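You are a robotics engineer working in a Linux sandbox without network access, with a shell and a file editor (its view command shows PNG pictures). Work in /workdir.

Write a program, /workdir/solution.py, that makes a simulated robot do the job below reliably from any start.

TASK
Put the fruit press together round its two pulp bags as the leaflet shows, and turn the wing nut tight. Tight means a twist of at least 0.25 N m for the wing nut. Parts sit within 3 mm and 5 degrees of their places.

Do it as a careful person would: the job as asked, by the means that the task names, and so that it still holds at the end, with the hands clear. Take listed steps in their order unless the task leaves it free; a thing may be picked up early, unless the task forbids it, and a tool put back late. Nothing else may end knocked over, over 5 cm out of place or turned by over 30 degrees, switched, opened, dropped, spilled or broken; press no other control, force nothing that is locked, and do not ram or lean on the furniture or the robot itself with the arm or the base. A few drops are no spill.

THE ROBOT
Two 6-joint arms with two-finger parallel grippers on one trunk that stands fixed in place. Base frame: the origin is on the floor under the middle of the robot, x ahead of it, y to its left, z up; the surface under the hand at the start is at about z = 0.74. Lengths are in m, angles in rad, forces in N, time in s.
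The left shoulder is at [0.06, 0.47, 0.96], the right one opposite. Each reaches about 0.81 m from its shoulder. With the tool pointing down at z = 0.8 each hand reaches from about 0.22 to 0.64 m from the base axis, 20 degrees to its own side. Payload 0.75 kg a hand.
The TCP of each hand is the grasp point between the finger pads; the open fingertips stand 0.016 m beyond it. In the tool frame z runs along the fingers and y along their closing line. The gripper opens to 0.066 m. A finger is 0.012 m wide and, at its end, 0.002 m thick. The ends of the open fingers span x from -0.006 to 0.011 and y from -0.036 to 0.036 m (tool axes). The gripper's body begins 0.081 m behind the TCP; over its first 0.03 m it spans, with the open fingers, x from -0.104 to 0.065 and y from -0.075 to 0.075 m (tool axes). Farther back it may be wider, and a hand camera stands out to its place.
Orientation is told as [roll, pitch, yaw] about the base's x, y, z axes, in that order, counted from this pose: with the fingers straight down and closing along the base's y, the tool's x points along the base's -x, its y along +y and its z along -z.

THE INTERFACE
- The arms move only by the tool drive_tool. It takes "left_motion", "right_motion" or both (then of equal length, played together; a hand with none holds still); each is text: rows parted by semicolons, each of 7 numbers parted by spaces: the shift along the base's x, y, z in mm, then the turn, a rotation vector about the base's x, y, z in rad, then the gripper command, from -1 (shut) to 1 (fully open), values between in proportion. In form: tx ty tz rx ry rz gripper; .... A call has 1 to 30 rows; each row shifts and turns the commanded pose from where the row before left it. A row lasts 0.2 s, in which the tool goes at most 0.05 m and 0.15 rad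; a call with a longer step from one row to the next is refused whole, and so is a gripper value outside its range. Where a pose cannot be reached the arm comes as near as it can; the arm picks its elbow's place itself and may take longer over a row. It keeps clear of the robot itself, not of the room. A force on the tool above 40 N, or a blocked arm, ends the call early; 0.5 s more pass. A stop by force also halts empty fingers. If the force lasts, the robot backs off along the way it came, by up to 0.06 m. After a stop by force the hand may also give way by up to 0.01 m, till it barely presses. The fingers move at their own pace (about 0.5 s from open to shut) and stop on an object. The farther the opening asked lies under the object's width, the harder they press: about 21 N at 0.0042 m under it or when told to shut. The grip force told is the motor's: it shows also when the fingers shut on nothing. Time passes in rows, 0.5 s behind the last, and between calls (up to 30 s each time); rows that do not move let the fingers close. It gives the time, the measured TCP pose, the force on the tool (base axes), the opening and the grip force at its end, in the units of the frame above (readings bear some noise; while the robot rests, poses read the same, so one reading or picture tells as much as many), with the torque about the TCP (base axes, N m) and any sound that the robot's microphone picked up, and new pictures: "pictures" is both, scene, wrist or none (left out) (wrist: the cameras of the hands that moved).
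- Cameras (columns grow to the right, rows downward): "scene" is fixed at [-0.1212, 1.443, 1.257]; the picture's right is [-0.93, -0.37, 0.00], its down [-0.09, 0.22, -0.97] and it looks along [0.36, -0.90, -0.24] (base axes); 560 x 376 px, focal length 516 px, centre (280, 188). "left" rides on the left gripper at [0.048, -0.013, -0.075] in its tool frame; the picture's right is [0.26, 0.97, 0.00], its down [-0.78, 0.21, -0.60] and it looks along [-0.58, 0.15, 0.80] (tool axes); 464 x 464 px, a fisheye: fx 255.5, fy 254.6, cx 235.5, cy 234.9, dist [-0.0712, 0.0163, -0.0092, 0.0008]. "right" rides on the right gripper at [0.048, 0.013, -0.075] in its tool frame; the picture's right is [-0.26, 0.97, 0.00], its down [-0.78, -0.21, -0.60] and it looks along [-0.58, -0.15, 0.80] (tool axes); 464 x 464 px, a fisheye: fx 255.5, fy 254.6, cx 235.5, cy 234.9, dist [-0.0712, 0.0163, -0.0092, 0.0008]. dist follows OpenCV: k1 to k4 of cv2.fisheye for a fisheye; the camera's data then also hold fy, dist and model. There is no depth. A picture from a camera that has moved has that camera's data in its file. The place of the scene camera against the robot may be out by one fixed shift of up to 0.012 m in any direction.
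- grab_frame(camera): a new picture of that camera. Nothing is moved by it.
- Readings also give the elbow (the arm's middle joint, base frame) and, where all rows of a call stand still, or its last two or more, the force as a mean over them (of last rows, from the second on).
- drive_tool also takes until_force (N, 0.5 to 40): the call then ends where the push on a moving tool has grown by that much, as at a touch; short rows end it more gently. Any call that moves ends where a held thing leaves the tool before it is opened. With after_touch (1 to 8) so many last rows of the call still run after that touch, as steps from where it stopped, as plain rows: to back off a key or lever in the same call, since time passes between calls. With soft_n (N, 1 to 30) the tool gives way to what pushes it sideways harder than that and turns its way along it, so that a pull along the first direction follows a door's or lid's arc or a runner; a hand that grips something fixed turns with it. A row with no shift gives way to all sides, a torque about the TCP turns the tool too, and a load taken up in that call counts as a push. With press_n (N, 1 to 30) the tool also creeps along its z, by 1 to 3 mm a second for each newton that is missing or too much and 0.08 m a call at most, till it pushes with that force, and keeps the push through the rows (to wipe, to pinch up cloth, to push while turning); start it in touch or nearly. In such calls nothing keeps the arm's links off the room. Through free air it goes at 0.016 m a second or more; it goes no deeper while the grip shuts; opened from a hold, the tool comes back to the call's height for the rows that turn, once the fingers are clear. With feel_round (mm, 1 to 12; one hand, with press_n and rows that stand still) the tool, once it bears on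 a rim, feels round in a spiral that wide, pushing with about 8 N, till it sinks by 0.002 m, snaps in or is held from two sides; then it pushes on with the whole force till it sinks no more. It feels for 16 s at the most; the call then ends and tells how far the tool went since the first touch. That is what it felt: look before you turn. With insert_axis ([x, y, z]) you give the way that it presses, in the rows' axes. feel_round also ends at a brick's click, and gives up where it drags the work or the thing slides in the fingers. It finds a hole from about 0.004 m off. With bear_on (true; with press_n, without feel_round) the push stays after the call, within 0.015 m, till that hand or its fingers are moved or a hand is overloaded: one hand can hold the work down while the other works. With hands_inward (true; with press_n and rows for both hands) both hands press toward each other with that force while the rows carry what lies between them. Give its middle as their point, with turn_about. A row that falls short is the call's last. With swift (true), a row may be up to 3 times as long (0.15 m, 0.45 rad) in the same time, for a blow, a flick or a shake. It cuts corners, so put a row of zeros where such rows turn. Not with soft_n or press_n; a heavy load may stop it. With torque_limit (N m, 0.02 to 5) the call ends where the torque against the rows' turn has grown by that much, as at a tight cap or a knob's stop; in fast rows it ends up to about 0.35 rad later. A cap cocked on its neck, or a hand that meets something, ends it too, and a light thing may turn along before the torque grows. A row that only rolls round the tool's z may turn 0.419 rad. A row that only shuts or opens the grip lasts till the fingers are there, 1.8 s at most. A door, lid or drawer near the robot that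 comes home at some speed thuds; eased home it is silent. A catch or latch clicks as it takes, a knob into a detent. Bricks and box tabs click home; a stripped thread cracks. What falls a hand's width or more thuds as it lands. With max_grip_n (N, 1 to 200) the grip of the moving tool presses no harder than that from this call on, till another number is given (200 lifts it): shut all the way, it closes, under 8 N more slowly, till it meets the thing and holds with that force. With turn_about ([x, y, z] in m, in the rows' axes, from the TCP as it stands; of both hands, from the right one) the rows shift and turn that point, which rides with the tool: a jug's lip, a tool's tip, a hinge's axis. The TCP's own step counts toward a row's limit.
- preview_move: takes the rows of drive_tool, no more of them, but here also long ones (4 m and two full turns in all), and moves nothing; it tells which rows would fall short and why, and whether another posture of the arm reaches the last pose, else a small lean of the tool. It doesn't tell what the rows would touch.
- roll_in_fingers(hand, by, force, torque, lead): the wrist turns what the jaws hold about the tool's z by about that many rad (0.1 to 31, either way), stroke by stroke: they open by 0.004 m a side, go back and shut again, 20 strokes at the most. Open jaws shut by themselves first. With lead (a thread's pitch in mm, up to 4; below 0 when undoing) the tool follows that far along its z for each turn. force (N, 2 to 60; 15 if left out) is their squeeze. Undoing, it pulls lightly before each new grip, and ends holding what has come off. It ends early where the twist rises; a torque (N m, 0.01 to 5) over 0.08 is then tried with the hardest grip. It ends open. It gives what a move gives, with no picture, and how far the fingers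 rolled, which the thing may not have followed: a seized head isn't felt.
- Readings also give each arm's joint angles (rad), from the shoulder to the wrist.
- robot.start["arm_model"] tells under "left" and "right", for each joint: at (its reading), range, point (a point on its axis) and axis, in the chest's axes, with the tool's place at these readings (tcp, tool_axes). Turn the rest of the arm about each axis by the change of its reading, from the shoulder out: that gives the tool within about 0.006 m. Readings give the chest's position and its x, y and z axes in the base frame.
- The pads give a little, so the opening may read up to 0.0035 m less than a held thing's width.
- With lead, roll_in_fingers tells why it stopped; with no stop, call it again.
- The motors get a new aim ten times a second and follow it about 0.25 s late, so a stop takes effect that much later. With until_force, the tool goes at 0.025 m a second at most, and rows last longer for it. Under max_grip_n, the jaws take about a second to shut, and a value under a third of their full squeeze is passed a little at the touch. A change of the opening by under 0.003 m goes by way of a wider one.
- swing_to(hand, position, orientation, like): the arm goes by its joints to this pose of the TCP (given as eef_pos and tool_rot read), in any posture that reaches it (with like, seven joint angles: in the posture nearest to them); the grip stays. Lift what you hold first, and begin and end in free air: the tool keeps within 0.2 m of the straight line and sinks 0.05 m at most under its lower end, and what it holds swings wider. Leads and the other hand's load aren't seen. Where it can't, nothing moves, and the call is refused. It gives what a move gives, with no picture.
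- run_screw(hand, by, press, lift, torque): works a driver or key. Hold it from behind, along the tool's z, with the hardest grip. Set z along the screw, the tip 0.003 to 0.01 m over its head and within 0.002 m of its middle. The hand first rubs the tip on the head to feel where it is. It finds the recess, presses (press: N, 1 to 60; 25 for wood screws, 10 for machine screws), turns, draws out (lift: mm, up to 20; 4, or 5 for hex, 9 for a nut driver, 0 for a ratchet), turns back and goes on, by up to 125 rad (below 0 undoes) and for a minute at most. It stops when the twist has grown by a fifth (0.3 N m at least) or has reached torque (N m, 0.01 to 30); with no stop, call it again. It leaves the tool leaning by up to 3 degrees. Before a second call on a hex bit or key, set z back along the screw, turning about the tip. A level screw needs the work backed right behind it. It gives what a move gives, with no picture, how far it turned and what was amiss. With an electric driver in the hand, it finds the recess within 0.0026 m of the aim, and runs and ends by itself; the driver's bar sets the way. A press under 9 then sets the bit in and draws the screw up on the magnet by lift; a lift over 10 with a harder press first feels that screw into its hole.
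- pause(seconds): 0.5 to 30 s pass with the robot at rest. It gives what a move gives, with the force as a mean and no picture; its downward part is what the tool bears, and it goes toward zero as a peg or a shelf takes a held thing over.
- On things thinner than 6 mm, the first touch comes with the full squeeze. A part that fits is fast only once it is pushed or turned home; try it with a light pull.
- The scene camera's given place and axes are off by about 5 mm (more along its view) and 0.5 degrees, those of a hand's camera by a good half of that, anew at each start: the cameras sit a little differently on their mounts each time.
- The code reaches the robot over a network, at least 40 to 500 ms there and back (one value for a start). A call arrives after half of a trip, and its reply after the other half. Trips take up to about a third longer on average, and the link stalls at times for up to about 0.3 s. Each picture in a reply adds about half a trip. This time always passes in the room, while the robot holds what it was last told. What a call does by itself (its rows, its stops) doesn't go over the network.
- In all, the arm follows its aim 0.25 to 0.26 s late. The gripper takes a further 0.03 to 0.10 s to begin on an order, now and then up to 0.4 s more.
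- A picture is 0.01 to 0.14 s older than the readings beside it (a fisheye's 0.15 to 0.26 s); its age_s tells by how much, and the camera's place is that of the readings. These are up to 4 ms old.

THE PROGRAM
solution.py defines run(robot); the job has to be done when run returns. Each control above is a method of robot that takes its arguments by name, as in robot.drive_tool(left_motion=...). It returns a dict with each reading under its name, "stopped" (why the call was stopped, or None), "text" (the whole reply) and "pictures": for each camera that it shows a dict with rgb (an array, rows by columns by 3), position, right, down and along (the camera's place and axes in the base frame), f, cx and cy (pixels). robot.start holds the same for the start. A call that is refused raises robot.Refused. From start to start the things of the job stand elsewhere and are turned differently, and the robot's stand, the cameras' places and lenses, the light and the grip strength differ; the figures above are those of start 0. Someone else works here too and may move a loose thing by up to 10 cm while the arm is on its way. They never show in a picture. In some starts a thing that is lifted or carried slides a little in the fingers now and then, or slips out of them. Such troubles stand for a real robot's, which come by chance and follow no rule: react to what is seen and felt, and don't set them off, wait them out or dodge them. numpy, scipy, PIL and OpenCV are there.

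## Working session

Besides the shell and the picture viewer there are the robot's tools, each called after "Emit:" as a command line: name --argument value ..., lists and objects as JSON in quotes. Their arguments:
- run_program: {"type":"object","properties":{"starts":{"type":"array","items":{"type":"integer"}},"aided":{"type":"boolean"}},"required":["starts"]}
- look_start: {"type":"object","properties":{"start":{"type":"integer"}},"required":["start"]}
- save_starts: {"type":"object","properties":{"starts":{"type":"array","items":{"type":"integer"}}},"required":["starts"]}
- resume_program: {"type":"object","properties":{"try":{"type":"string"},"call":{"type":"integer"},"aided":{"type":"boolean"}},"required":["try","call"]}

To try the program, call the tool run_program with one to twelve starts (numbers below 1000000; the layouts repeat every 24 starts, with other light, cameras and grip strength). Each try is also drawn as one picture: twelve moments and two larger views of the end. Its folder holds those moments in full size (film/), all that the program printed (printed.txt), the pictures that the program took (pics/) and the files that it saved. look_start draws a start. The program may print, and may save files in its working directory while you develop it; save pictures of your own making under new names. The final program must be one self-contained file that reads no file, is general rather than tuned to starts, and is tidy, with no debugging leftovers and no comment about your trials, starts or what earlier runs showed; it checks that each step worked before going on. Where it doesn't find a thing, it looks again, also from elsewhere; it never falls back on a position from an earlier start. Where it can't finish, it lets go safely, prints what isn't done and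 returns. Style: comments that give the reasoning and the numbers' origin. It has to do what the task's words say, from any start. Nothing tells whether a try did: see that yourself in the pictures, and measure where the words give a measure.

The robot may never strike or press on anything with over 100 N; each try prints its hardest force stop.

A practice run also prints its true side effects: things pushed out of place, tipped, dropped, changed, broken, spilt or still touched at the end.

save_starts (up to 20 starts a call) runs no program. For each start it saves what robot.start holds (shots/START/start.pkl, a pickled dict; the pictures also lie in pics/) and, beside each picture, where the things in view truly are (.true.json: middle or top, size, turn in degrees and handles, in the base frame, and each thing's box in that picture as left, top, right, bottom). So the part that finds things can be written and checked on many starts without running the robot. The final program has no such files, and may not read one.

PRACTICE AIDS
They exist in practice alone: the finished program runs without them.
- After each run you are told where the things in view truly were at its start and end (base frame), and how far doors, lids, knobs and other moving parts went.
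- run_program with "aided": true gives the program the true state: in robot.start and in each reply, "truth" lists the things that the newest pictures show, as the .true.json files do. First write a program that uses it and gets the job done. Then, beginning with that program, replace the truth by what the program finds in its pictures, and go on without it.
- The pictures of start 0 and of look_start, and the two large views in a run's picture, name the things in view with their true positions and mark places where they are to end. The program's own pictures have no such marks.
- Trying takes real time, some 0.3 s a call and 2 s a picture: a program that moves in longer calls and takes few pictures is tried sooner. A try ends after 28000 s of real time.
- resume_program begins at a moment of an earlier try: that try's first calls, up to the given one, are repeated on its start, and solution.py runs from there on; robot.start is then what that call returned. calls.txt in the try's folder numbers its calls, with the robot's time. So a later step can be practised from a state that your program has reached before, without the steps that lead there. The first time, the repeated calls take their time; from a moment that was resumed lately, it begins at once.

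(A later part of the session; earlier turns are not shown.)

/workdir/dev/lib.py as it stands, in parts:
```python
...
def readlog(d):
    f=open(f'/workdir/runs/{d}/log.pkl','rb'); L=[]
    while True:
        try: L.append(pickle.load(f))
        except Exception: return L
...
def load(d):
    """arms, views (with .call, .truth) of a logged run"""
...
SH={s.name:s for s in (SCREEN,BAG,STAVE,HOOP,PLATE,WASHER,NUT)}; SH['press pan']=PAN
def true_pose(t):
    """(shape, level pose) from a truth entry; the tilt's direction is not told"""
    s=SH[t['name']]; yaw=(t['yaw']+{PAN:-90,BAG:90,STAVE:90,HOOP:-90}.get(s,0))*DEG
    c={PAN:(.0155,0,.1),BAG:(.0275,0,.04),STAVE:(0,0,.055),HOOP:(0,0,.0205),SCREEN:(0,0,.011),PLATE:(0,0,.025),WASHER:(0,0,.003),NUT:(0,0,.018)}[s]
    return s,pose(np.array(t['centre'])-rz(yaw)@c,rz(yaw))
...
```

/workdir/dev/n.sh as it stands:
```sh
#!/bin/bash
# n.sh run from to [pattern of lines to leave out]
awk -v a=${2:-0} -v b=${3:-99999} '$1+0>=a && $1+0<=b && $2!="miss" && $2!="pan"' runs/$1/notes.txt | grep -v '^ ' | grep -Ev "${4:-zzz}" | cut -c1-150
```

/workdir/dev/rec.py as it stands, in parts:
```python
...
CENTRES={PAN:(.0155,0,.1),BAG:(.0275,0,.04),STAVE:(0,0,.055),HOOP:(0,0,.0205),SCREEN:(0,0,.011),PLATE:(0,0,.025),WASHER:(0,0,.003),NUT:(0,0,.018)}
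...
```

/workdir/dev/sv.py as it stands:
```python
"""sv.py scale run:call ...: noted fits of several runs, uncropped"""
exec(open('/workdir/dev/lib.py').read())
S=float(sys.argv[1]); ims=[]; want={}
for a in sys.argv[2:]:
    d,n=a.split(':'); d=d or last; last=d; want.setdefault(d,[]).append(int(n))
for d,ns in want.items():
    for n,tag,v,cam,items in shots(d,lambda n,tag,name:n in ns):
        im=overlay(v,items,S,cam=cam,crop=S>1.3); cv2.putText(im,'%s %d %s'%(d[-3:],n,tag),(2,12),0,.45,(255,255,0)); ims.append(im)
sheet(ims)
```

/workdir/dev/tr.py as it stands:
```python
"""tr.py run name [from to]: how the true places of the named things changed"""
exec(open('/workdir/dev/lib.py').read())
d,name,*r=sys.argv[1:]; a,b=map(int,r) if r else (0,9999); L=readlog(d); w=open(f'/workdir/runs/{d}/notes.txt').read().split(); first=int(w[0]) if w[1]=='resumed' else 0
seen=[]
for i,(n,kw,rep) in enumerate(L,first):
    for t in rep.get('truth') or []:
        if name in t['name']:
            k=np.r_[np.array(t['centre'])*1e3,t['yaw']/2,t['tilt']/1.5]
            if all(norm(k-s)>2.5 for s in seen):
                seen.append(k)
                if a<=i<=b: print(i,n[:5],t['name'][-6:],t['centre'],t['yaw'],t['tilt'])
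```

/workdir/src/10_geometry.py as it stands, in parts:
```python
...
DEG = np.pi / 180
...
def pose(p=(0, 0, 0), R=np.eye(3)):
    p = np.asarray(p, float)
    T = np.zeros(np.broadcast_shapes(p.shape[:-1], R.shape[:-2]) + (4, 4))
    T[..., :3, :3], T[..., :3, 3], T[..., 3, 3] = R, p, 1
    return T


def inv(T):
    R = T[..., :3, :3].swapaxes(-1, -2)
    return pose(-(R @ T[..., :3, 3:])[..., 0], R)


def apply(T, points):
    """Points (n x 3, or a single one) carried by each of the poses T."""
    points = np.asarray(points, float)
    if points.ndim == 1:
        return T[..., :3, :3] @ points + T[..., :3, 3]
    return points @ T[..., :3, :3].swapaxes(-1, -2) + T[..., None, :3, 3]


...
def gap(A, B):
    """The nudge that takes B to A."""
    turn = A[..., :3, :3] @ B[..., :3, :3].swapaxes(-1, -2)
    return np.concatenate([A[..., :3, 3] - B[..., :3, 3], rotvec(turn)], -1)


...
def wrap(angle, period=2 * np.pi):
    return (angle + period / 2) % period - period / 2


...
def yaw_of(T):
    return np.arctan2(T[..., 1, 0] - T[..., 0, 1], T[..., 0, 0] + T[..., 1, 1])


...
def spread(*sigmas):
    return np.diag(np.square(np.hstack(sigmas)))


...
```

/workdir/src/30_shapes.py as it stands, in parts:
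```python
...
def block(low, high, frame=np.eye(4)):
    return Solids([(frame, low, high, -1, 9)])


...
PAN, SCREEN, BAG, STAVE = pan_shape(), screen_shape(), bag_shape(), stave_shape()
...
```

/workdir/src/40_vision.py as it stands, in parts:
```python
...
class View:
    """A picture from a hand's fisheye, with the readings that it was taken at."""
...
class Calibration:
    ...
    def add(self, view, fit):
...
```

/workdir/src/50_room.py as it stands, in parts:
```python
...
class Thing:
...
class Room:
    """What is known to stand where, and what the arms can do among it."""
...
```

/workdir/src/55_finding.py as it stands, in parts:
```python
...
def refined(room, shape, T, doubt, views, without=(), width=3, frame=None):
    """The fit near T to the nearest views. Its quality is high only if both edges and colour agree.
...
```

```bash
cd /workdir && dev/n.sh 026_start243 626 650 | cut -c1-130; python dev/tr.py 026_start243 nut; dev/n.sh 026_start248 128 260 "down|push|checkpoint|true" | cut -c1-120 | head -60; python dev/acc.py 026_start248 | head -3
```

```text
629 check 3
629 checkpoint wing nut t 975.1 cpu 56.6 MB 270
629 next wing nut [0.140] [0.140] 0
631 pick wing nut left 0 0.539 0.825 120 [-2.1 -0.5 -0.8 9.7 -0.0 1.2]
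631    true pick [8.1 -5.8 1.2] yaw -1 tilt 22 21.7
635 down [-2.1 -1.9 -0.9 -1.8 12.4 -4.6]
636 down [-1.7 -1.3 0.6 1.5 9.1 -4.5]
637 shut 0.0256 0.032 [-1.4 -1.1 -0.1 2.6 7.2 -4.5]
637 TROUBLE the wing nut was missed by the fingers
640 checkpoint wing nut t 989.8 cpu 56.8 MB 270
647 refound wing nut 0.532 [0.008 0.001 0.004] 1.6
647 checkpoint wing nut t 999.6 cpu 57.6 MB 270
647 next wing nut [10.0] [inf] 0
647 relay wing nut inf inf
647 TROUBLE no hand can take the wing nut there
650 checkpoint wing nut t 1003.8 cpu 57.8 MB 270
650 next wing nut [10.0] [inf] 0
650 relay wing nut inf inf
650 TROUBLE no hand can take the wing nut there
0 start ng nut [0.404, 0.522, 0.763] 8.0 22
635 drive ng nut [0.406, 0.531, 0.755] 11.0 90
637 drive ng nut [0.409, 0.527, 0.758] 4.0 111
639 drive ng nut [0.411, 0.524, 0.756] 5.0 93
128 held  0.784 0.835 76 [0.2 -0.1 -0.1 -0.8 7.2 0.6]
132 caught 0.149 [-1.2 -3.9 -156.6 -24.3 8.1 4.5] (3.4 3.3 12.7)
135 felt [2.2 -5.8 -157.1 -57.0 34.3 9.2]
137 put drain screen right True 0.763 0.012
140 held  0.804 0.795 77 [0.4 0.1 -0.1 -2.2 33.6 1.4]
144 caught 0.149 [-0.5 -3.0 -156.5 -20.1 2.7 9.3] (4.3 5.6 10.2)
147 felt [1.8 -3.0 -156.9 -51.7 29.1 14.6]
149 put drain screen right True 0.762 0.012
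152 held  0.772 0.802 80 [0.3 0.0 0.0 -0.1 21.2 0.0]
155 caught 0.149 [-1.2 -2.7 -156.5 -21.3 -0.6 10.2] (1.2 -0.6 8.7)
158 felt [-9.2 5.3 -156.7 -64.0 25.4 57.0]
160 put drain screen right True 0.735 0.012
163 held  0.759 0.784 80 [0.3 0.1 -0.1 0.5 10.1 -0.4]
167 caught 0.149 [-1.5 -2.7 -156.6 -24.2 10.1 -0.6] (2.7 1.8 8.8)
170 felt [-4.9 1.4 -156.8 -69.7 29.7 -7.8]
172 put drain screen right True 0.715 0.012
175 held  0.783 0.798 81 [0.1 -0.0 -0.1 -0.9 5.8 0.7]
179 caught 0.149 [-1.2 -3.3 -156.6 -18.8 0.5 5.7] (2.5 2.3 10.0)
182 felt [-5.8 1.0 -156.9 -64.0 21.2 -1.8]
184 put drain screen right True 0.711 0.012
187 held  0.821 0.795 81 [-0.2 0.1 0.3 1.0 -1.6 -0.9]
190 caught 0.149 [-1.5 -3.3 -156.5 -19.2 5.1 4.0] (3.5 3.1 10.3)
193 felt [-6.7 2.7 -156.6 -67.1 32.1 23.4]
195 TROUBLE the drain screen does not go into its place
197 put drain screen right True 0.695 0.012
200 held  0.821 0.848 81 [0.2 -0.1 -0.2 0.6 6.9 -0.5]
204 caught 0.149 [-1.7 -3.3 -156.4 -21.8 0.8 4.5] (3.2 1.6 10.0)
207 felt [-6.0 2.0 -156.6 -64.9 25.5 10.5]
209 put drain screen right True 0.697 0.012
212 held  0.798 0.829 81 [0.1 0.0 -0.0 0.4 9.1 -0.4]
219 caught 0.149 [-1.6 -3.5 -156.3 -26.8 7.3 7.8] (3.2 2.3 10.1)
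222 felt [-8.6 3.4 -156.5 -71.1 39.2 18.7]
224 put drain screen right True 0.684 0.012
227 held  0.764 0.77 80 [0.3 -0.0 -0.2 -0.0 13.1 -0.0]
230 caught 0.149 [-0.4 -3.0 -156.4 -18.6 4.3 8.6] (2.6 2.3 9.6)
233 felt [-6.9 3.5 -156.8 -63.6 34.5 17.5]
235 put drain screen right True 0.667 0.012
238 held  0.821 0.838 81 [-0.3 0.1 0.3 0.2 -8.7 -0.2]
241 caught 0.149 [-0.2 -0.5 -155.3 -13.1 -8.4 3.3] (1.4 -1.8 11.3)
244 felt [1.1 3.4 -96.8 19.7 13.9 -4.7]
260 check 3
260 next pulp bag [0.1 6.0] [0.7 inf] 1
260 relay pulp bag inf 1.6
tart248 125 screen r: above [  0  -4 161] 0° t1 | caught [ -2  -7 156] 0° t0 | felt [  1  -8 156] 0° t2 above [  0  -4 159] 0° t1 | caught [ -1  -6 156] 0° t0 | felt [  2  -6 156] 0° t3 above [  0  -4 159] 0° t0 | caught [ -2  -6 156] 0° t1 | felt [ -8   4 156] 0° t4 above [ -1  -3 160] 0° t1 | caught [ -2  -6 156] 0° t2 | felt [ -5   0 156] 0° t5 above [  0  -4 159] 0° t1 | caught [ -2  -6 156] 0° t2 | felt [ -6  -1 156] 0° t4 above [ -1  -4 160] 0° t0 | caught [ -2  -6 156] 0° t2 | felt [ -7   1 156] 0° t4 | TROUBLE
tart248 197 screen r: above [  0  -3 160] 0° t0 | caught [ -2  -6 156] 0° t2 | felt [ -6   0 156] 0° t4 above [  2  -3 159] 0° t1 | caught [ -2  -6 156] 0° t2 | felt [ -8   2 156] 0° t5 above [  0  -4 159] 0° t1 | caught [ -1  -6 156] 0° t2 | felt [ -7   1 156] 0° t5 above [ -1  -3 159] 0° t0 | caught [ -1  -3 155] 0° t1 | felt [ 0  0 96] 0° t2 | end [0 0 0] 0° t0
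tart248 291 lp bag l: above [-1 -1 25] 0° t1 | caught [-1 -1  0] 0° t1 | end [-2  1  0] 0° t0
```

```bash
cd /workdir && dev/n.sh 026_start250 136 186 | cut -c1-130; python dev/tr.py 026_start250 bag 100 200;  dev/n.sh 026_start248 598 682 "down|push|checkpoint" | cut -c1-120; grep -E "^(66[0-9]) pan" runs/026_start248/notes.txt; python dev/sv.py 1.2 026_start243:630 :631 :632 026_start250:147 :157 :174 026_start248:610 :668
```

```text
137 pick pulp bag left 44 0.523 0.745 91 [1.6 -2.2 0.6 -15.3 -28.4 2.5]
137    true pick [5.6 -3.8 1.9] yaw 0 tilt 0 2.0
141 down [0.1 -0.0 -0.0 -6.0 -3.1 -2.3]
142 down [-0.1 0.2 0.3 -3.5 -1.1 -3.4]
143 shut 0.0462 0.047 [0.1 0.3 0.6 -3.5 -2.1 -3.4]
145 held  0.675 0.703 85 [-0.7 0.6 -0.7 -0.7 -7.9 -0.5]
145    true held [6.0 -3.9 0.9] yaw 0 tilt 1 1.4
145 put pulp bag left False 0.0245 0
147 held  0.701 0.714 84 [-0.0 0.4 0.2 -5.1 3.5 -5.1]
147    true held [5.6 -2.9 1.2] yaw 0 tilt 2 0.4
150 push 2.9 2.8 (-2.7 1.2 17.6)
150 down -0.005 [-1.8 -0.8 -2.8 -0.4 8.8 3.6] (-2.7 1.2 17.6)
152 stopped stopped in row 2 (left hand): the force on the tool passed its limit at 43 N (the readings are from after the stop); t
152 TROUBLE the left arm stopped (stopped in row 2 (left hand): the force on the tool passed its limit at 43 N (the readings are f
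154 checkpoint pulp bag t 292.8 cpu 23.4 MB 269
154 put pulp bag left False 0.00772 0
157 held SLID 0.593 0.763 83 [-1.8 0.9 -0.4 -9.2 -61.5 10.6]
157    true held [5.2 -3.5 1.5] yaw -1 tilt 1 3.3
157 put pulp bag left False 0.00255 0
159 held  0.621 0.708 83 [0.5 0.6 0.0 -8.2 6.3 1.6]
159    true held [4.6 -4.2 1.4] yaw 0 tilt 4 0.5
166 push 5.1 3.1 (-3.7 2.6 10.7)
167 push 3.1 2.2 (-4.2 2.0 16.7)
167 down -0.005 [-3.1 -3.3 -2.2 -5.3 12.6 -5.2] (-4.2 2.0 16.7)
169 stopped stopped in row 2 (left hand): the force on the tool passed its limit at 40 N (the readings are from after the stop); t
169 TROUBLE the left arm stopped (stopped in row 2 (left hand): the force on the tool passed its limit at 40 N (the readings are f
171 checkpoint pulp bag t 311.3 cpu 24.1 MB 269
171 put pulp bag left False 0.0142 0
174 held SLID 0.639 0.764 82 [-4.1 -0.8 -1.4 0.4 -45.2 10.3]
174    true held [4.9 -3.4 0.4] yaw 0 tilt 2 2.4
181 push 3.7 3.1 (-6.9 0.3 23.2)
181 caught -0.005 [-1.1 -0.5 1.9 0.7 7.2 -3.7] (-6.9 0.3 23.2)
184 checkpoint pulp bag t 325.9 cpu 24.5 MB 269
184 next pulp bag [0.491 0.383] [1.1 1.0] 0
125 drive lp bag [0.53, 0.433, 0.78] 4.0 0
126 grab_ lp bag [0.534, 0.436, 0.78] 4.0 0
144 drive lp bag [0.531, 0.437, 0.819] 4.0 1
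146 drive lp bag [0.425, 0.446, 0.799] -57.0 2
148 drive lp bag [0.427, 0.446, 0.792] -58.0 2
149 drive lp bag [0.428, 0.447, 0.78] -58.0 0
154 drive lp bag [0.426, 0.447, 0.82] -58.0 1
156 drive lp bag [0.451, 0.452, 0.801] -76.0 1
160 drive lp bag [0.449, 0.45, 0.79] -76.0 4
165 drive lp bag [0.452, 0.451, 0.782] -75.0 3
167 drive lp bag [0.453, 0.453, 0.78] -76.0 1
171 drive lp bag [0.45, 0.454, 0.819] -75.0 2
173 drive lp bag [0.368, 0.44, 0.801] -46.0 2
175 drive lp bag [0.367, 0.441, 0.79] -45.0 3
178 drive lp bag [0.364, 0.442, 0.79] -45.0 4
180 drive lp bag [0.368, 0.441, 0.781] -45.0 2
193 drive lp bag [0.366, 0.442, 0.823] -45.0 0
195 drive lp bag [0.367, 0.441, 0.982] -45.0 0
196 drive lp bag [0.424, 0.127, 0.937] 168.0 18
197 drive lp bag [0.345, -0.049, 0.916] 94.0 1
198 drive lp bag [0.384, -0.092, 0.855] 94.0 1
200 drive lp bag [0.385, -0.092, 0.848] 94.0 1
599 check 3
599 next basket hoop [0.006] [0.006] 0
602 pick basket hoop right 18 0.483 0.644 172 [-1.8 0.6 -0.1 -25.1 -5.5 -9.0]
602    true pick [2.9 -0.6 2.7] yaw 0 tilt 0 1.2
608 shut 0.0075 0.006 [-0.9 -0.5 1.0 -1.1 -5.2 2.0]
610 held  0.676 0.631 57 [-2.9 2.2 -4.1 -74.9 -94.3 6.8]
610    true held [3.4 -0.9 -3.1] yaw -2 tilt 1 5.6
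612 put basket hoop right False 0.0198 0
614 held  0.612 0.696 58 [-0.0 -0.2 0.9 13.9 -6.2 4.2]
614    true held [2.2 0.5 -2.2] yaw -1 tilt 7 1.0
620 caught -0.011 [-6.2 1.4 5.6 1.3 17.2 -3.9] (-14.9 2.6 27.4)
623 next basket hoop [0.174] [0.174] 0
626 pick basket hoop right 21 0.382 0.539 157 [5.0 -3.2 -3.1 -19.3 20.1 11.4]
626    true pick [2.1 2.1 2.6] yaw -1 tilt 0 1.6
631 shut 0.0075 0.006 [0.1 -1.0 -0.3 -5.0 -2.7 -0.1]
633 held  0.612 0.629 72 [-0.2 -0.0 2.3 14.1 -12.5 -2.7]
633    true held [2.7 1.8 5.5] yaw -1 tilt 0 1.5
633 put basket hoop right True 0.0629 0
637 held  0.662 0.66 71 [-0.3 0.3 -1.4 -15.5 -5.3 7.5]
637    true held [4.0 -0.3 -0.7] yaw -1 tilt 0 0.8
642 caught -0.005 [-1.8 -1.6 0.2 -9.0 12.4 -3.0] (1.2 4.3 6.9)
643 aside [-1.8 -1.6 0.0 -10.0 12.3 -2.4]
656 check 3
656 next pressing plate [0.116] [0.116] 0
658 pick pressing plate right 6 0.546 0.826 145 [-0.4 1.4 1.1 10.6 -1.8 0.4]
658    true pick [1.6 1.6 1.2] yaw -1 tilt 0 0.1
663 shut 0.0382 0.04 [0.2 0.4 0.1 0.4 -1.0 0.8]
665 held  0.759 0.782 116 [0.1 0.4 0.1 -1.0 -7.9 0.4]
665    true held [1.3 1.8 0.9] yaw -1 tilt 0 0.5
665 put pressing plate right True 0.0524 0
668 held  0.76 0.829 116 [0.2 0.1 -0.1 -1.5 2.5 0.6]
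668    true held [2.1 0.6 -2.6] yaw -1 tilt 1 0.4
668 TROUBLE the pan is not where it was
676 put pressing plate right True 0.0276 0
680 held  0.785 0.848 116 [-0.1 0.0 -0.0 0.3 -1.3 -0.1]
680    true held [2.7 1.2 -1.9] yaw -1 tilt 1 0.2
668 pan 0.541 78 [0.2 -0.8 -0.2 0.6 -0.8 1.2]
```

View /workdir/v/a.png

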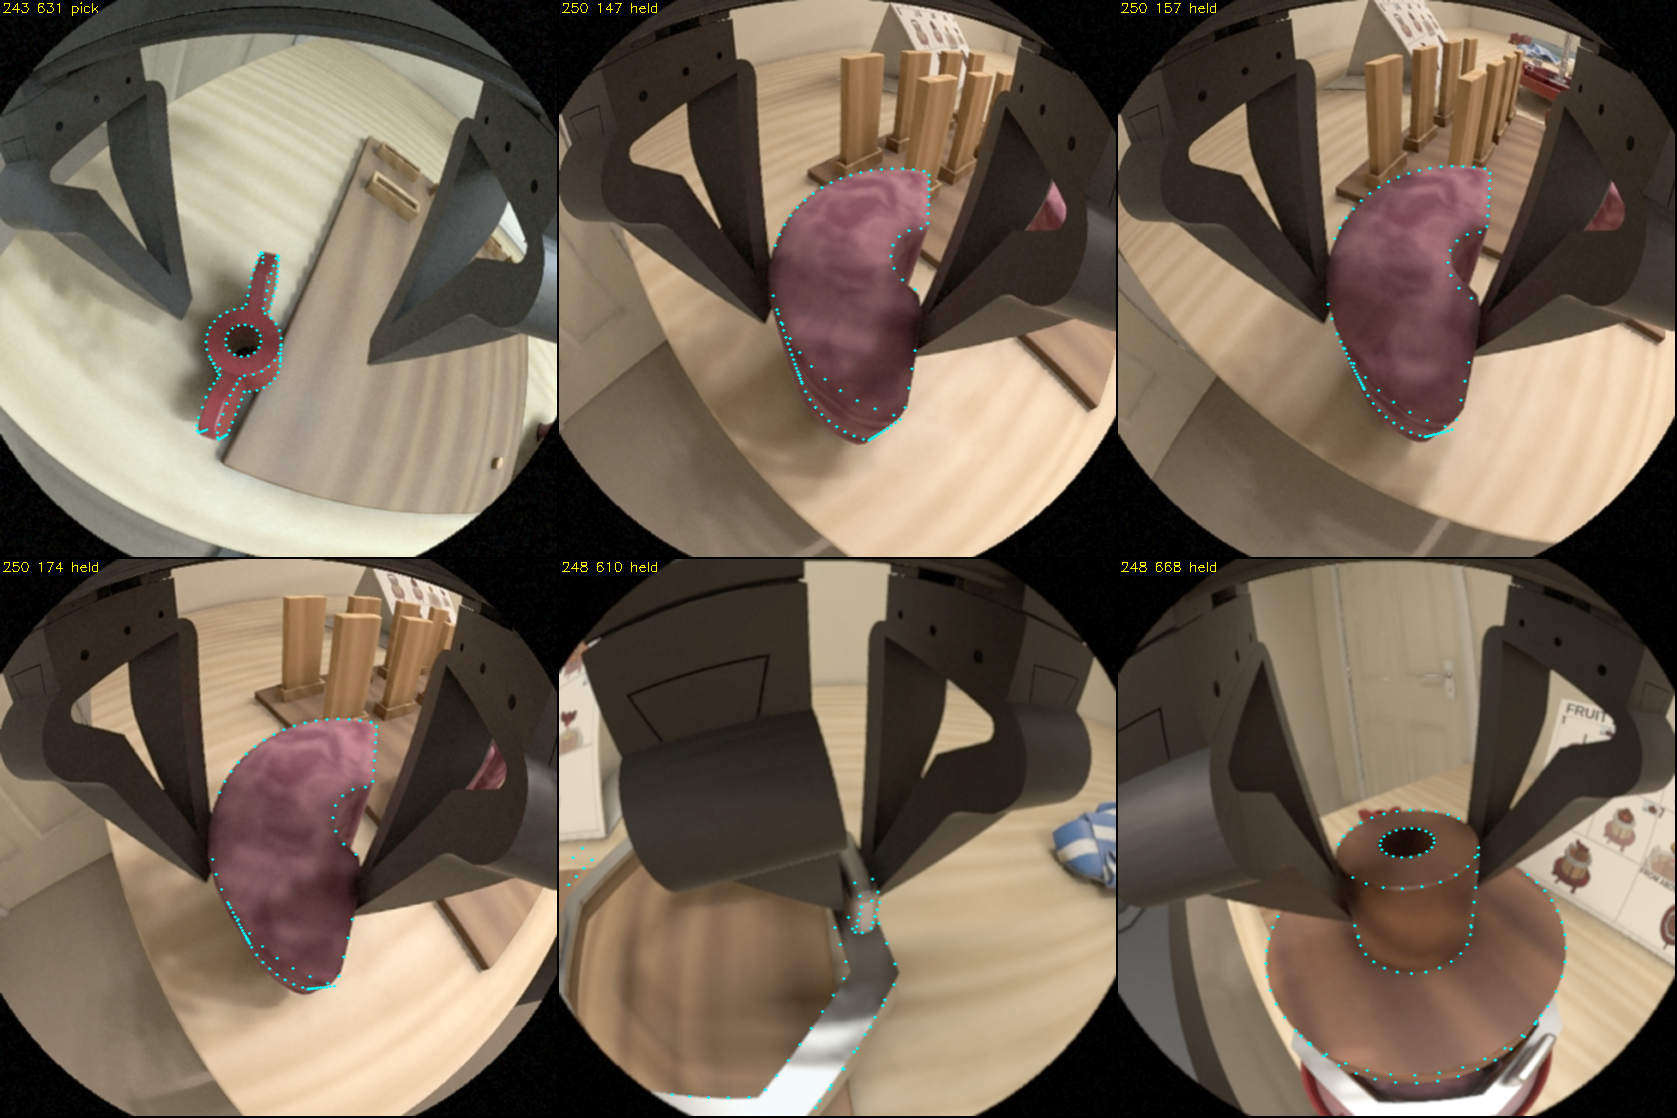

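```bash
cd /workdir && awk '$1>=112 && $1<=142' runs/026_start248/notes.txt | cut -c1-120; grep -E "^[0-9]+ pan" runs/026_start248/notes.txt | head -24 | cut -c1-100; python dev/tr.py 026_start248 pan; python dev/sv.py 1.8 026_start248:128 ; python dev/acc.py 026_start24{0,3,4,6,9} 026_start250 | grep -E "screen|plate|asher|nut" | cut -c1-250
```

```text
113 pan 0.845 817 [-1.3 -2.7 -0.3 -4.2 -1.6 139.1]
113 pan 0.777 801 [0.1 0.8 -0.2 -0.5 -4.9 3.2]
113 checkpoint drain screen t 256.1 cpu 31.1 MB 283
113 target [0.000 0.000 0.000] 0.0348 0.497 0.62 0.025
113 checkpoint drain screen t 256.1 cpu 31.4 MB 283
113 next drain screen [0.996] [0.996] 0
117 pick drain screen right 9 0.52 0.751 114 [-1.2 1.6 0.8 -2.6 -0.8 -1.7]
117    true pick [1.9 0.3 0.5] yaw 4 tilt 0 1.1
119 miss [-1.0 1.1 -0.3 2.5 -0.1 1.0]
120 miss [0.1 -0.0 -1.6 -3.2 -7.4 -3.0]
121 down [-2.9 -1.4 -0.8 -6.1 6.0 -0.3]
122 down [-2.5 -1.2 0.2 -5.6 4.0 -2.0]
123 shut 0.0218 0.022 [-2.3 -1.6 0.3 -8.4 1.9 -0.8]
125 held  0.784 0.85 76 [-0.4 0.0 -0.6 1.2 -28.0 -0.8]
125    true held [1.4 1.3 0.3] yaw 4 tilt 0 1.0
125 put drain screen right True 0.784 0.012
128 held  0.784 0.835 76 [0.2 -0.1 -0.1 -0.8 7.2 0.6]
128    true held [1.4 2.2 -2.0] yaw 3 tilt 1 0.5
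128 pan 0.836 257 [1.0 -0.6 1.4 1.6 -0.3 1.0]
129 miss [1.3 -0.5 0.2 4.4 -1.6 1.6]
130 miss [0.6 -0.6 -2.2 3.0 2.2 -0.2]
132 push 7.6 7.6 (3.4 3.3 12.7)
132 caught 0.149 [-1.2 -3.9 -156.6 -24.3 8.1 4.5] (3.4 3.3 12.7)
135 felt [2.2 -5.8 -157.1 -57.0 34.3 9.2]
137 put drain screen right True 0.763 0.012
140 held  0.804 0.795 77 [0.4 0.1 -0.1 -2.2 33.6 1.4]
140    true held [1.8 1.2 -2.3] yaw 2 tilt 3 2.2
140 pan 0.852 265 [0.1 -0.1 1.1 1.3 0.5 0.3]
141 miss [-0.1 -0.4 3.0 6.1 -3.3 5.7]
142 miss [0.5 -0.2 -0.3 4.4 -3.7 1.0]
43 pan 0.804 812 [-8.0 6.3 2.0 45.8 32.3 0.5]
45 pan 0.746 792 [-0.6 2.5 -0.4 -6.2 -4.9 -0.0]
47 pan 0.732 820 [2.4 2.6 -0.4 8.0 3.4 2.5]
49 pan 0.768 819 [0.6 0.5 0.3 -0.4 -1.4 -1.5]
52 pan 0.729 786 [-2.0 0.3 -0.3 -5.3 1.0 -2.1]
54 pan 0.737 798 [-0.3 0.5 0.6 -0.9 0.7 -1.0]
57 pan 0.806 824 [-6.4 -6.5 2.6 -35.1 -3.6 18.3]
59 pan 0.751 796 [1.2 -3.4 -1.6 6.5 -2.4 3.0]
61 pan 0.775 799 [1.0 1.0 -1.3 1.9 3.5 1.4]
63 pan 0.776 807 [2.9 0.7 0.0 1.1 -0.8 2.9]
65 pan 0.778 827 [1.4 0.6 0.4 -4.6 -8.4 -1.7]
67 pan 0.776 804 [-0.2 0.7 -0.1 -0.7 -1.4 -1.7]
98 pan 0.766 323 [-0.5 0.9 1.3 -5.8 -2.9 0.3]
113 pan 0.845 817 [-1.3 -2.7 -0.3 -4.2 -1.6 139.1]
113 pan 0.777 801 [0.1 0.8 -0.2 -0.5 -4.9 3.2]
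128 pan 0.836 257 [1.0 -0.6 1.4 1.6 -0.3 1.0]
140 pan 0.852 265 [0.1 -0.1 1.1 1.3 0.5 0.3]
152 pan 0.866 279 [0.6 -0.1 0.8 2.5 -0.3 -0.6]
163 pan 0.871 289 [0.2 -0.1 0.6 2.4 0.4 -0.5]
175 pan 0.882 289 [0.4 -0.1 0.4 2.8 0.5 -0.7]
187 pan 0.877 292 [0.3 0.2 0.4 3.4 0.3 0.5]
200 pan 0.872 293 [0.4 0.1 0.5 3.1 1.4 -0.4]
212 pan 0.876 299 [0.1 -0.2 0.6 3.2 0.4 -0.5]
227 pan 0.867 305 [0.2 0.1 0.3 3.9 -0.1 0.0]
0 start ss pan [0.5, 0.02, 0.84] -90.0 0
103 drive ss pan [0.378, 0.068, 0.84] -87.0 0
104 drive ss pan [0.347, 0.07, 0.84] -82.0 0
tart240 209 screen r: above [  1  -2 159] 0° t1 | end [-1  1  0] 0° t0
tart240 704  plate r: above [-2 -1 77] 0° t1 | caught [-2 -1  0] 0° t0 | end [-2 -1  0] 0° t0
tart240 742 washer l: above [-1 -1 27] 0° t2 | end [-1 -1  0] 0° t0
tart240 778 ng nut l: above [-1 -1 11] 0° t1 | caught [-3  1  2] -2° t4 | end [-1  0  0] -7° t0
tart243 121 screen r: above [ -2  -1 159] 0° t0 | caught [ -1  -2 153] 0° t3 | felt [-1  0 98] 0° t5 | end [0 1 0] 0° t0
tart243 577  plate r: above [-2  0 75] 0° t1 | caught [-1  0  0] 0° t0 | end [-1  0  0] 0° t0
tart243 611 washer l: above [-1 -1 29] 0° t1 | caught [-2  0  0] 0° t0 | end [-1  0  0] 0° t0
tart244 107 screen r: above [  0   0 159] 0° t0 | end [1 0 0] 0° t0
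tart244 662  plate r: above [ 1  1 76] 0° t0 | caught [1 1 0] 0° t0 | end [0 0 0] 0° t0
tart244 696 washer l: above [ 1  0 26] 0° t1 | caught [ 0 -1 13] 0° t1 | felt [ 0 -1  0] 0° t0 | caught [ 0 -1  0] 0° t0 | end [ 0 -1  0] 0° t0
tart246 113 screen r: above [  1  -2 158] 0° t1 | end [ 0 -1  0] 0° t0Traceback (most recent call last):
  File "/workdir/dev/acc.py", line 24, in <module>
    elif cur and w[1]=='miss' and N[i+1][1]!='miss' and cur=='hover': last=np.array(L[n-first][2][side+'_eef_pos']); line+=' above '+rel(n,name); cur='down'
                                                                                    ~^^^^^^^^^
IndexError: list index out of range
```

View /workdir/v/a.png

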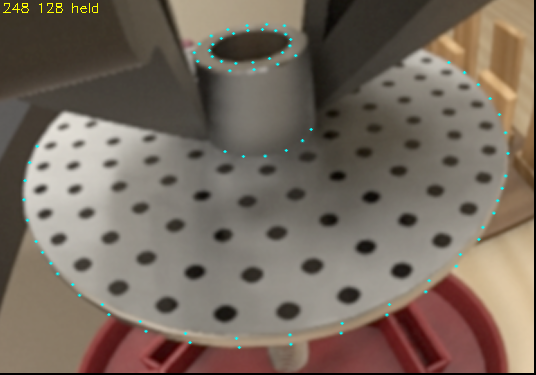

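```bash
cd /workdir && cat > dev/t7.py <<'E'
"""seat inspection test bed"""
exec(open('/workdir/dev/lib.py').read())
class FA:
    def __init__(s,side,cam,mount,op,tint): s.read=np.zeros(6); s.offset=0; s.opening=op; s.mount=mount; s.side=side; s.table_tint=tint; s.tool=cam@inv(mount)
    def fk(s,q): return s.tool
def events(d):
    L=readlog(d); w=open(f'/workdir/runs/{d}/notes.txt').read().split(); first=int(w[0]) if w[1]=='resumed' else 0; f=open(f'/workdir/runs/{d}/press.pkl','rb'); known={}
    while True:
        try: n,vs,things=pickle.load(f)
        except EOFError: return
        if n-first>=len(L): return
        views=[View(FA(side,cam,mount,op,tint),L[c-first][2]['pictures'][side]) for c,side,cam,mount,op,tint in vs]
        room=Room.__new__(Room); room.things=[Thing(PAN,np.eye(4))]+[Thing(SH[nm],T) for nm,T,S in things]; room.fixtures=block((-9,-9,-9),(-8,-8,-8))
        tr=sum((L[c-first][2].get('truth') or [] for c,*_ in vs[::-1]),[]); pans=[t for t in tr if t['name']=='press pan']
        for t in room.things[1:]:
            t.true=None; c=[u for u in tr if u['name']==t.shape.name]
            if c and pans:
                P=true_pose(pans[0])[1]; G=P@t.T@pose(-np.array([.001,0,0])*(t.shape is BAG)); u=min(c,key=lambda u:norm(u['centre']-apply(G,CENTRES[t.shape]))); per=2*np.pi/len([a for a in t.shape.alike if a[2,2]>0])
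                t.true=np.r_[(apply(inv(P),np.array(u['centre']))-apply(inv(P)@G,CENTRES[t.shape]))*1e3,wrap(yaw_of(true_pose(u)[1])-yaw_of(G),per)/DEG*(per>1)*(G[2,2]>0),u['tilt']]
        yield n,room,views
if __name__=='__main__':
  R=[]
  for d in sys.argv[2:]:
    seen=set()
    for n,room,views in events(d):
        for t in room.things[1:]:
            key=(t.shape.name,*np.round(t.T[:3,3],3)); new=key not in seen; seen.add(key)
            for tag,vs in (('all',views),('far',views[1:]),('two',views[:2])):
                if tag!='all' and not new: continue
                f=refined(room,t.shape,t.T,spread([.003]*2,.002,.03,.03,.04),vs,[t],5); g=gap(f.T@pose(t.shape.middle),t.T@pose(t.shape.middle))
                R.append(dict(run=d[-3:],n=n,name=t.shape.name,new=new,tag=tag,score=f.score,count=f.count,colour=f.colour,off=np.r_[g[:3]*1e3,g[5]/DEG,norm(g[3:5])/DEG],true=t.true,k=len(vs),last=room.things[-1].shape.name,N=len(room.things)-1))
  pickle.dump(R,open('/workdir/dev/seat%s.pkl'%sys.argv[1],'wb'))
E
cat > dev/t8.py <<'E'
import pickle,numpy as np
np.set_printoptions(suppress=True,precision=2,linewidth=180)
R=sum((pickle.load(open('/workdir/dev/seat%d.pkl'%G,'rb')) for G in (0,1)),[])
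bad=lambda r:r['true'] is not None and (np.linalg.norm(r['true'][:3])>4.5 or r['true'][4]>4)
for nm in ['drain screen','pulp bag','stave','basket hoop','pressing plate','thrust washer','wing nut']:
  for tag,new in (('all',1),('far',1),('two',1),('all',0)):
    Q=[r for r in R if r['name']==nm and r['tag']==tag and r['new']==new and r['true'] is not None and not bad(r) and r['count']>=60]
    if not Q: continue
    E=np.array([r['off']-r['true'] for r in Q]); p=lambda k,q:np.percentile([r[k] for r in Q],q)
    print(nm[-6:],tag,new,len(Q),'count',p('count',[0,50]),'score',p('score',[0,5,50]),'col',p('colour',[0,5,50]),'bias',np.median(E,0).round(1),'p95',np.percentile(abs(E-np.median(E,0)),95,0).round(1))
for r in R:
    if r['tag']=='all' and (bad(r) and (r['new'] or r['N']%5==0)): print(r['run'],r['n'],r['name'][-6:],'%.2f %d %.2f'%(r['score'],r['count'],r['colour']),r['off'].round(1),r['true'].round(1))
E
export OMP_NUM_THREADS=1; time (python dev/t7.py 0 026_start24{0,3,4,5} & python dev/t7.py 1 026_start24{6,8,9} 026_start250; wait); python dev/t8.py
```

```text
screen all 1 8 count [218. 247.] score [0.86 0.87 0.94] col [0.9  0.91 0.94] bias [ 0.1 -0.  -1.1  0.   0.3] p95 [0.6 0.6 0.2 0.1 0.4]
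screen far 1 8 count [143.  177.5] score [0.69 0.77 0.95] col [0.89 0.89 0.92] bias [ 0.1 -0.2 -0.9  0.   0.5] p95 [0.8 0.8 0.5 0.1 1. ]
screen two 1 8 count [140.  161.5] score [0.89 0.89 0.94] col [0.88 0.89 0.95] bias [ 0.  -0.1 -1.1  0.   0.3] p95 [0.6 0.7 0.3 0.1 0.4]
screen all 0 8 count [ 61. 133.] score [0.8  0.83 0.9 ] col [-0.24 -0.13  0.3 ] bias [-0.  -0.3 -1.7  0.   0.5] p95 [1.2 1.  1.4 0.1 4.3]
lp bag all 1 16 count [199.  236.5] score [0.71 0.72 0.77] col [0.62 0.65 0.78] bias [-0.2  0.1 -1.7  0.   0.8] p95 [1.4 0.7 0.6 1.2 0.5]
lp bag far 1 16 count [123.  159.5] score [0.7  0.72 0.78] col [0.48 0.5  0.69] bias [ 0.4  0.2 -1.7 -0.   1. ] p95 [1.9 1.1 1.  1.4 1.6]
lp bag two 1 16 count [123. 161.] score [0.71 0.74 0.78] col [0.58 0.65 0.77] bias [-0.1 -0.1 -1.5 -0.2  0.7] p95 [1.3 0.6 0.5 1.1 0.5]
lp bag all 0 144 count [107. 194.] score [0.6  0.69 0.79] col [0.11 0.43 0.69] bias [ 0.   0.1 -1.7 -0.   1.1] p95 [1.7 1.4 0.7 1.1 1.9]
stave all 1 54 count [ 96. 156.] score [0.67 0.73 0.82] col [-0.11 -0.01  0.34] bias [-0.1  0.1 -1.6 -0.1  0.4] p95 [1.4 1.4 0.7 0.7 0.5]
stave far 1 48 count [ 61.  100.5] score [0.45 0.62 0.82] col [-0.37 -0.24  0.1 ] bias [-0.3 -0.1 -1.7 -0.1  0.8] p95 [2.  2.9 1.8 2.3 2.7]
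stave two 1 53 count [ 83. 112.] score [0.62 0.69 0.83] col [-0.07  0.11  0.44] bias [-0.1  0.1 -1.6 -0.   0.4] p95 [1.5 1.5 0.7 1.  0.8]
stave all 0 187 count [ 61. 126.] score [0.49 0.61 0.81] col [-0.54 -0.27  0.19] bias [-0.3  0.  -1.7 -0.1  0.5] p95 [2.2 2.5 1.1 1.7 2.9]
t hoop all 1 6 count [507. 542.] score [0.63 0.64 0.73] col [0.86 0.86 0.9 ] bias [ 0.4  0.1 -0.7  0.1  0.4] p95 [1.1 0.8 0.7 0.9 0.2]
t hoop far 1 6 count [317.  368.5] score [0.66 0.69 0.78] col [0.81 0.83 0.91] bias [ 0.3 -0.1 -0.7  0.   0.3] p95 [0.9 0.9 0.6 1.1 0.7]
t hoop two 1 6 count [328. 348.] score [0.64 0.65 0.73] col [0.84 0.84 0.88] bias [ 0.6  0.2 -0.5  0.1  0.6] p95 [1.6 0.8 0.9 0.9 0.3]
t hoop all 0 20 count [411.  497.5] score [0.71 0.73 0.77] col [0.64 0.64 0.86] bias [ 1.1  0.3 -0.4  0.1  0.4] p95 [1.7 1.  0.9 0.8 0.3]
 plate all 1 6 count [275. 326.] score [0.83 0.83 0.87] col [0.77 0.78 0.81] bias [ 0.7  0.3  0.2 -0.   0.5] p95 [1.1 1.  0.2 0.1 0.4]
 plate far 1 6 count [172.  197.5] score [0.83 0.84 0.9 ] col [0.77 0.78 0.84] bias [0.7 0.3 0.2 0.  0.6] p95 [1.  1.  0.1 0.  0.3]
 plate two 1 6 count [191.  225.5] score [0.83 0.84 0.88] col [0.75 0.76 0.8 ] bias [ 0.8  0.3  0.2 -0.   0.5] p95 [1.1 1.  0.2 0.1 0.1]
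 plate all 0 14 count [163. 196.] score [0.84 0.84 0.91] col [0.35 0.35 0.44] bias [ 0.6  0.4  0.4 -0.1  0.3] p95 [1.  0.6 0.4 1.5 0.3]
washer all 1 6 count [168. 179.] score [0.79 0.79 0.81] col [0.63 0.66 0.74] bias [ 0.5  0.4 -0.6 -0.   1. ] p95 [1.  1.2 0.1 0.1 0.5]
washer far 1 6 count [113.  118.5] score [0.82 0.82 0.88] col [0.5  0.53 0.71] bias [ 0.4  0.4 -0.5  0.   0.7] p95 [0.9 1.1 0.3 0.  0.4]
washer two 1 6 count [113. 115.] score [0.74 0.75 0.85] col [0.65 0.66 0.74] bias [ 0.5  0.4 -0.5  0.   1.1] p95 [1.2 1.1 0.3 0.  0.7]
washer all 0 8 count [ 97.  104.5] score [0.58 0.61 0.72] col [-0.2  -0.2  -0.09] bias [1.  0.4 0.3 0.  2.8] p95 [1.3 0.4 2.7 0.2 2.5]
ng nut all 1 8 count [307.  321.5] score [0.48 0.48 0.71] col [0.59 0.59 0.73] bias [ 0.7  0.7 -0.6 -5.1  0.7] p95 [ 1.2  0.9  0.5 38.5  6.5]
ng nut far 1 8 count [192.  207.5] score [0.57 0.57 0.75] col [0.54 0.57 0.75] bias [ 0.8  0.8 -0.8 -4.7  0.9] p95 [ 1.2  1.   0.5 38.3  6.2]
ng nut two 1 8 count [212.  218.5] score [0.53 0.53 0.72] col [0.56 0.57 0.7 ] bias [ 0.7  0.6 -0.7 -5.5  0.6] p95 [ 1.2  0.9  0.8 39.4  1.5]
240 797 lp bag 0.00 2 -0.30 [0. 0. 0. 0. 0.] [-4.6  1.8 -0.  -2.   0. ]
240 1065 lp bag 0.00 2 -0.30 [0. 0. 0. 0. 0.] [-4.6  1.  -0.  -1.   0. ]
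245 316 stave 0.28 176 -0.29 [ 2.5  1.9 -2.9  0.6  2. ] [-223.1 -230.8  -35.     4.     0. ]
246 536 stave 0.37 131 0.48 [-7.3  1.3 -6.   8.4  2.9] [-13.6  10.9   9.   -1.   27. ]
real	0m33.696s
user	0m59.097s
sys	0m0.696s
```

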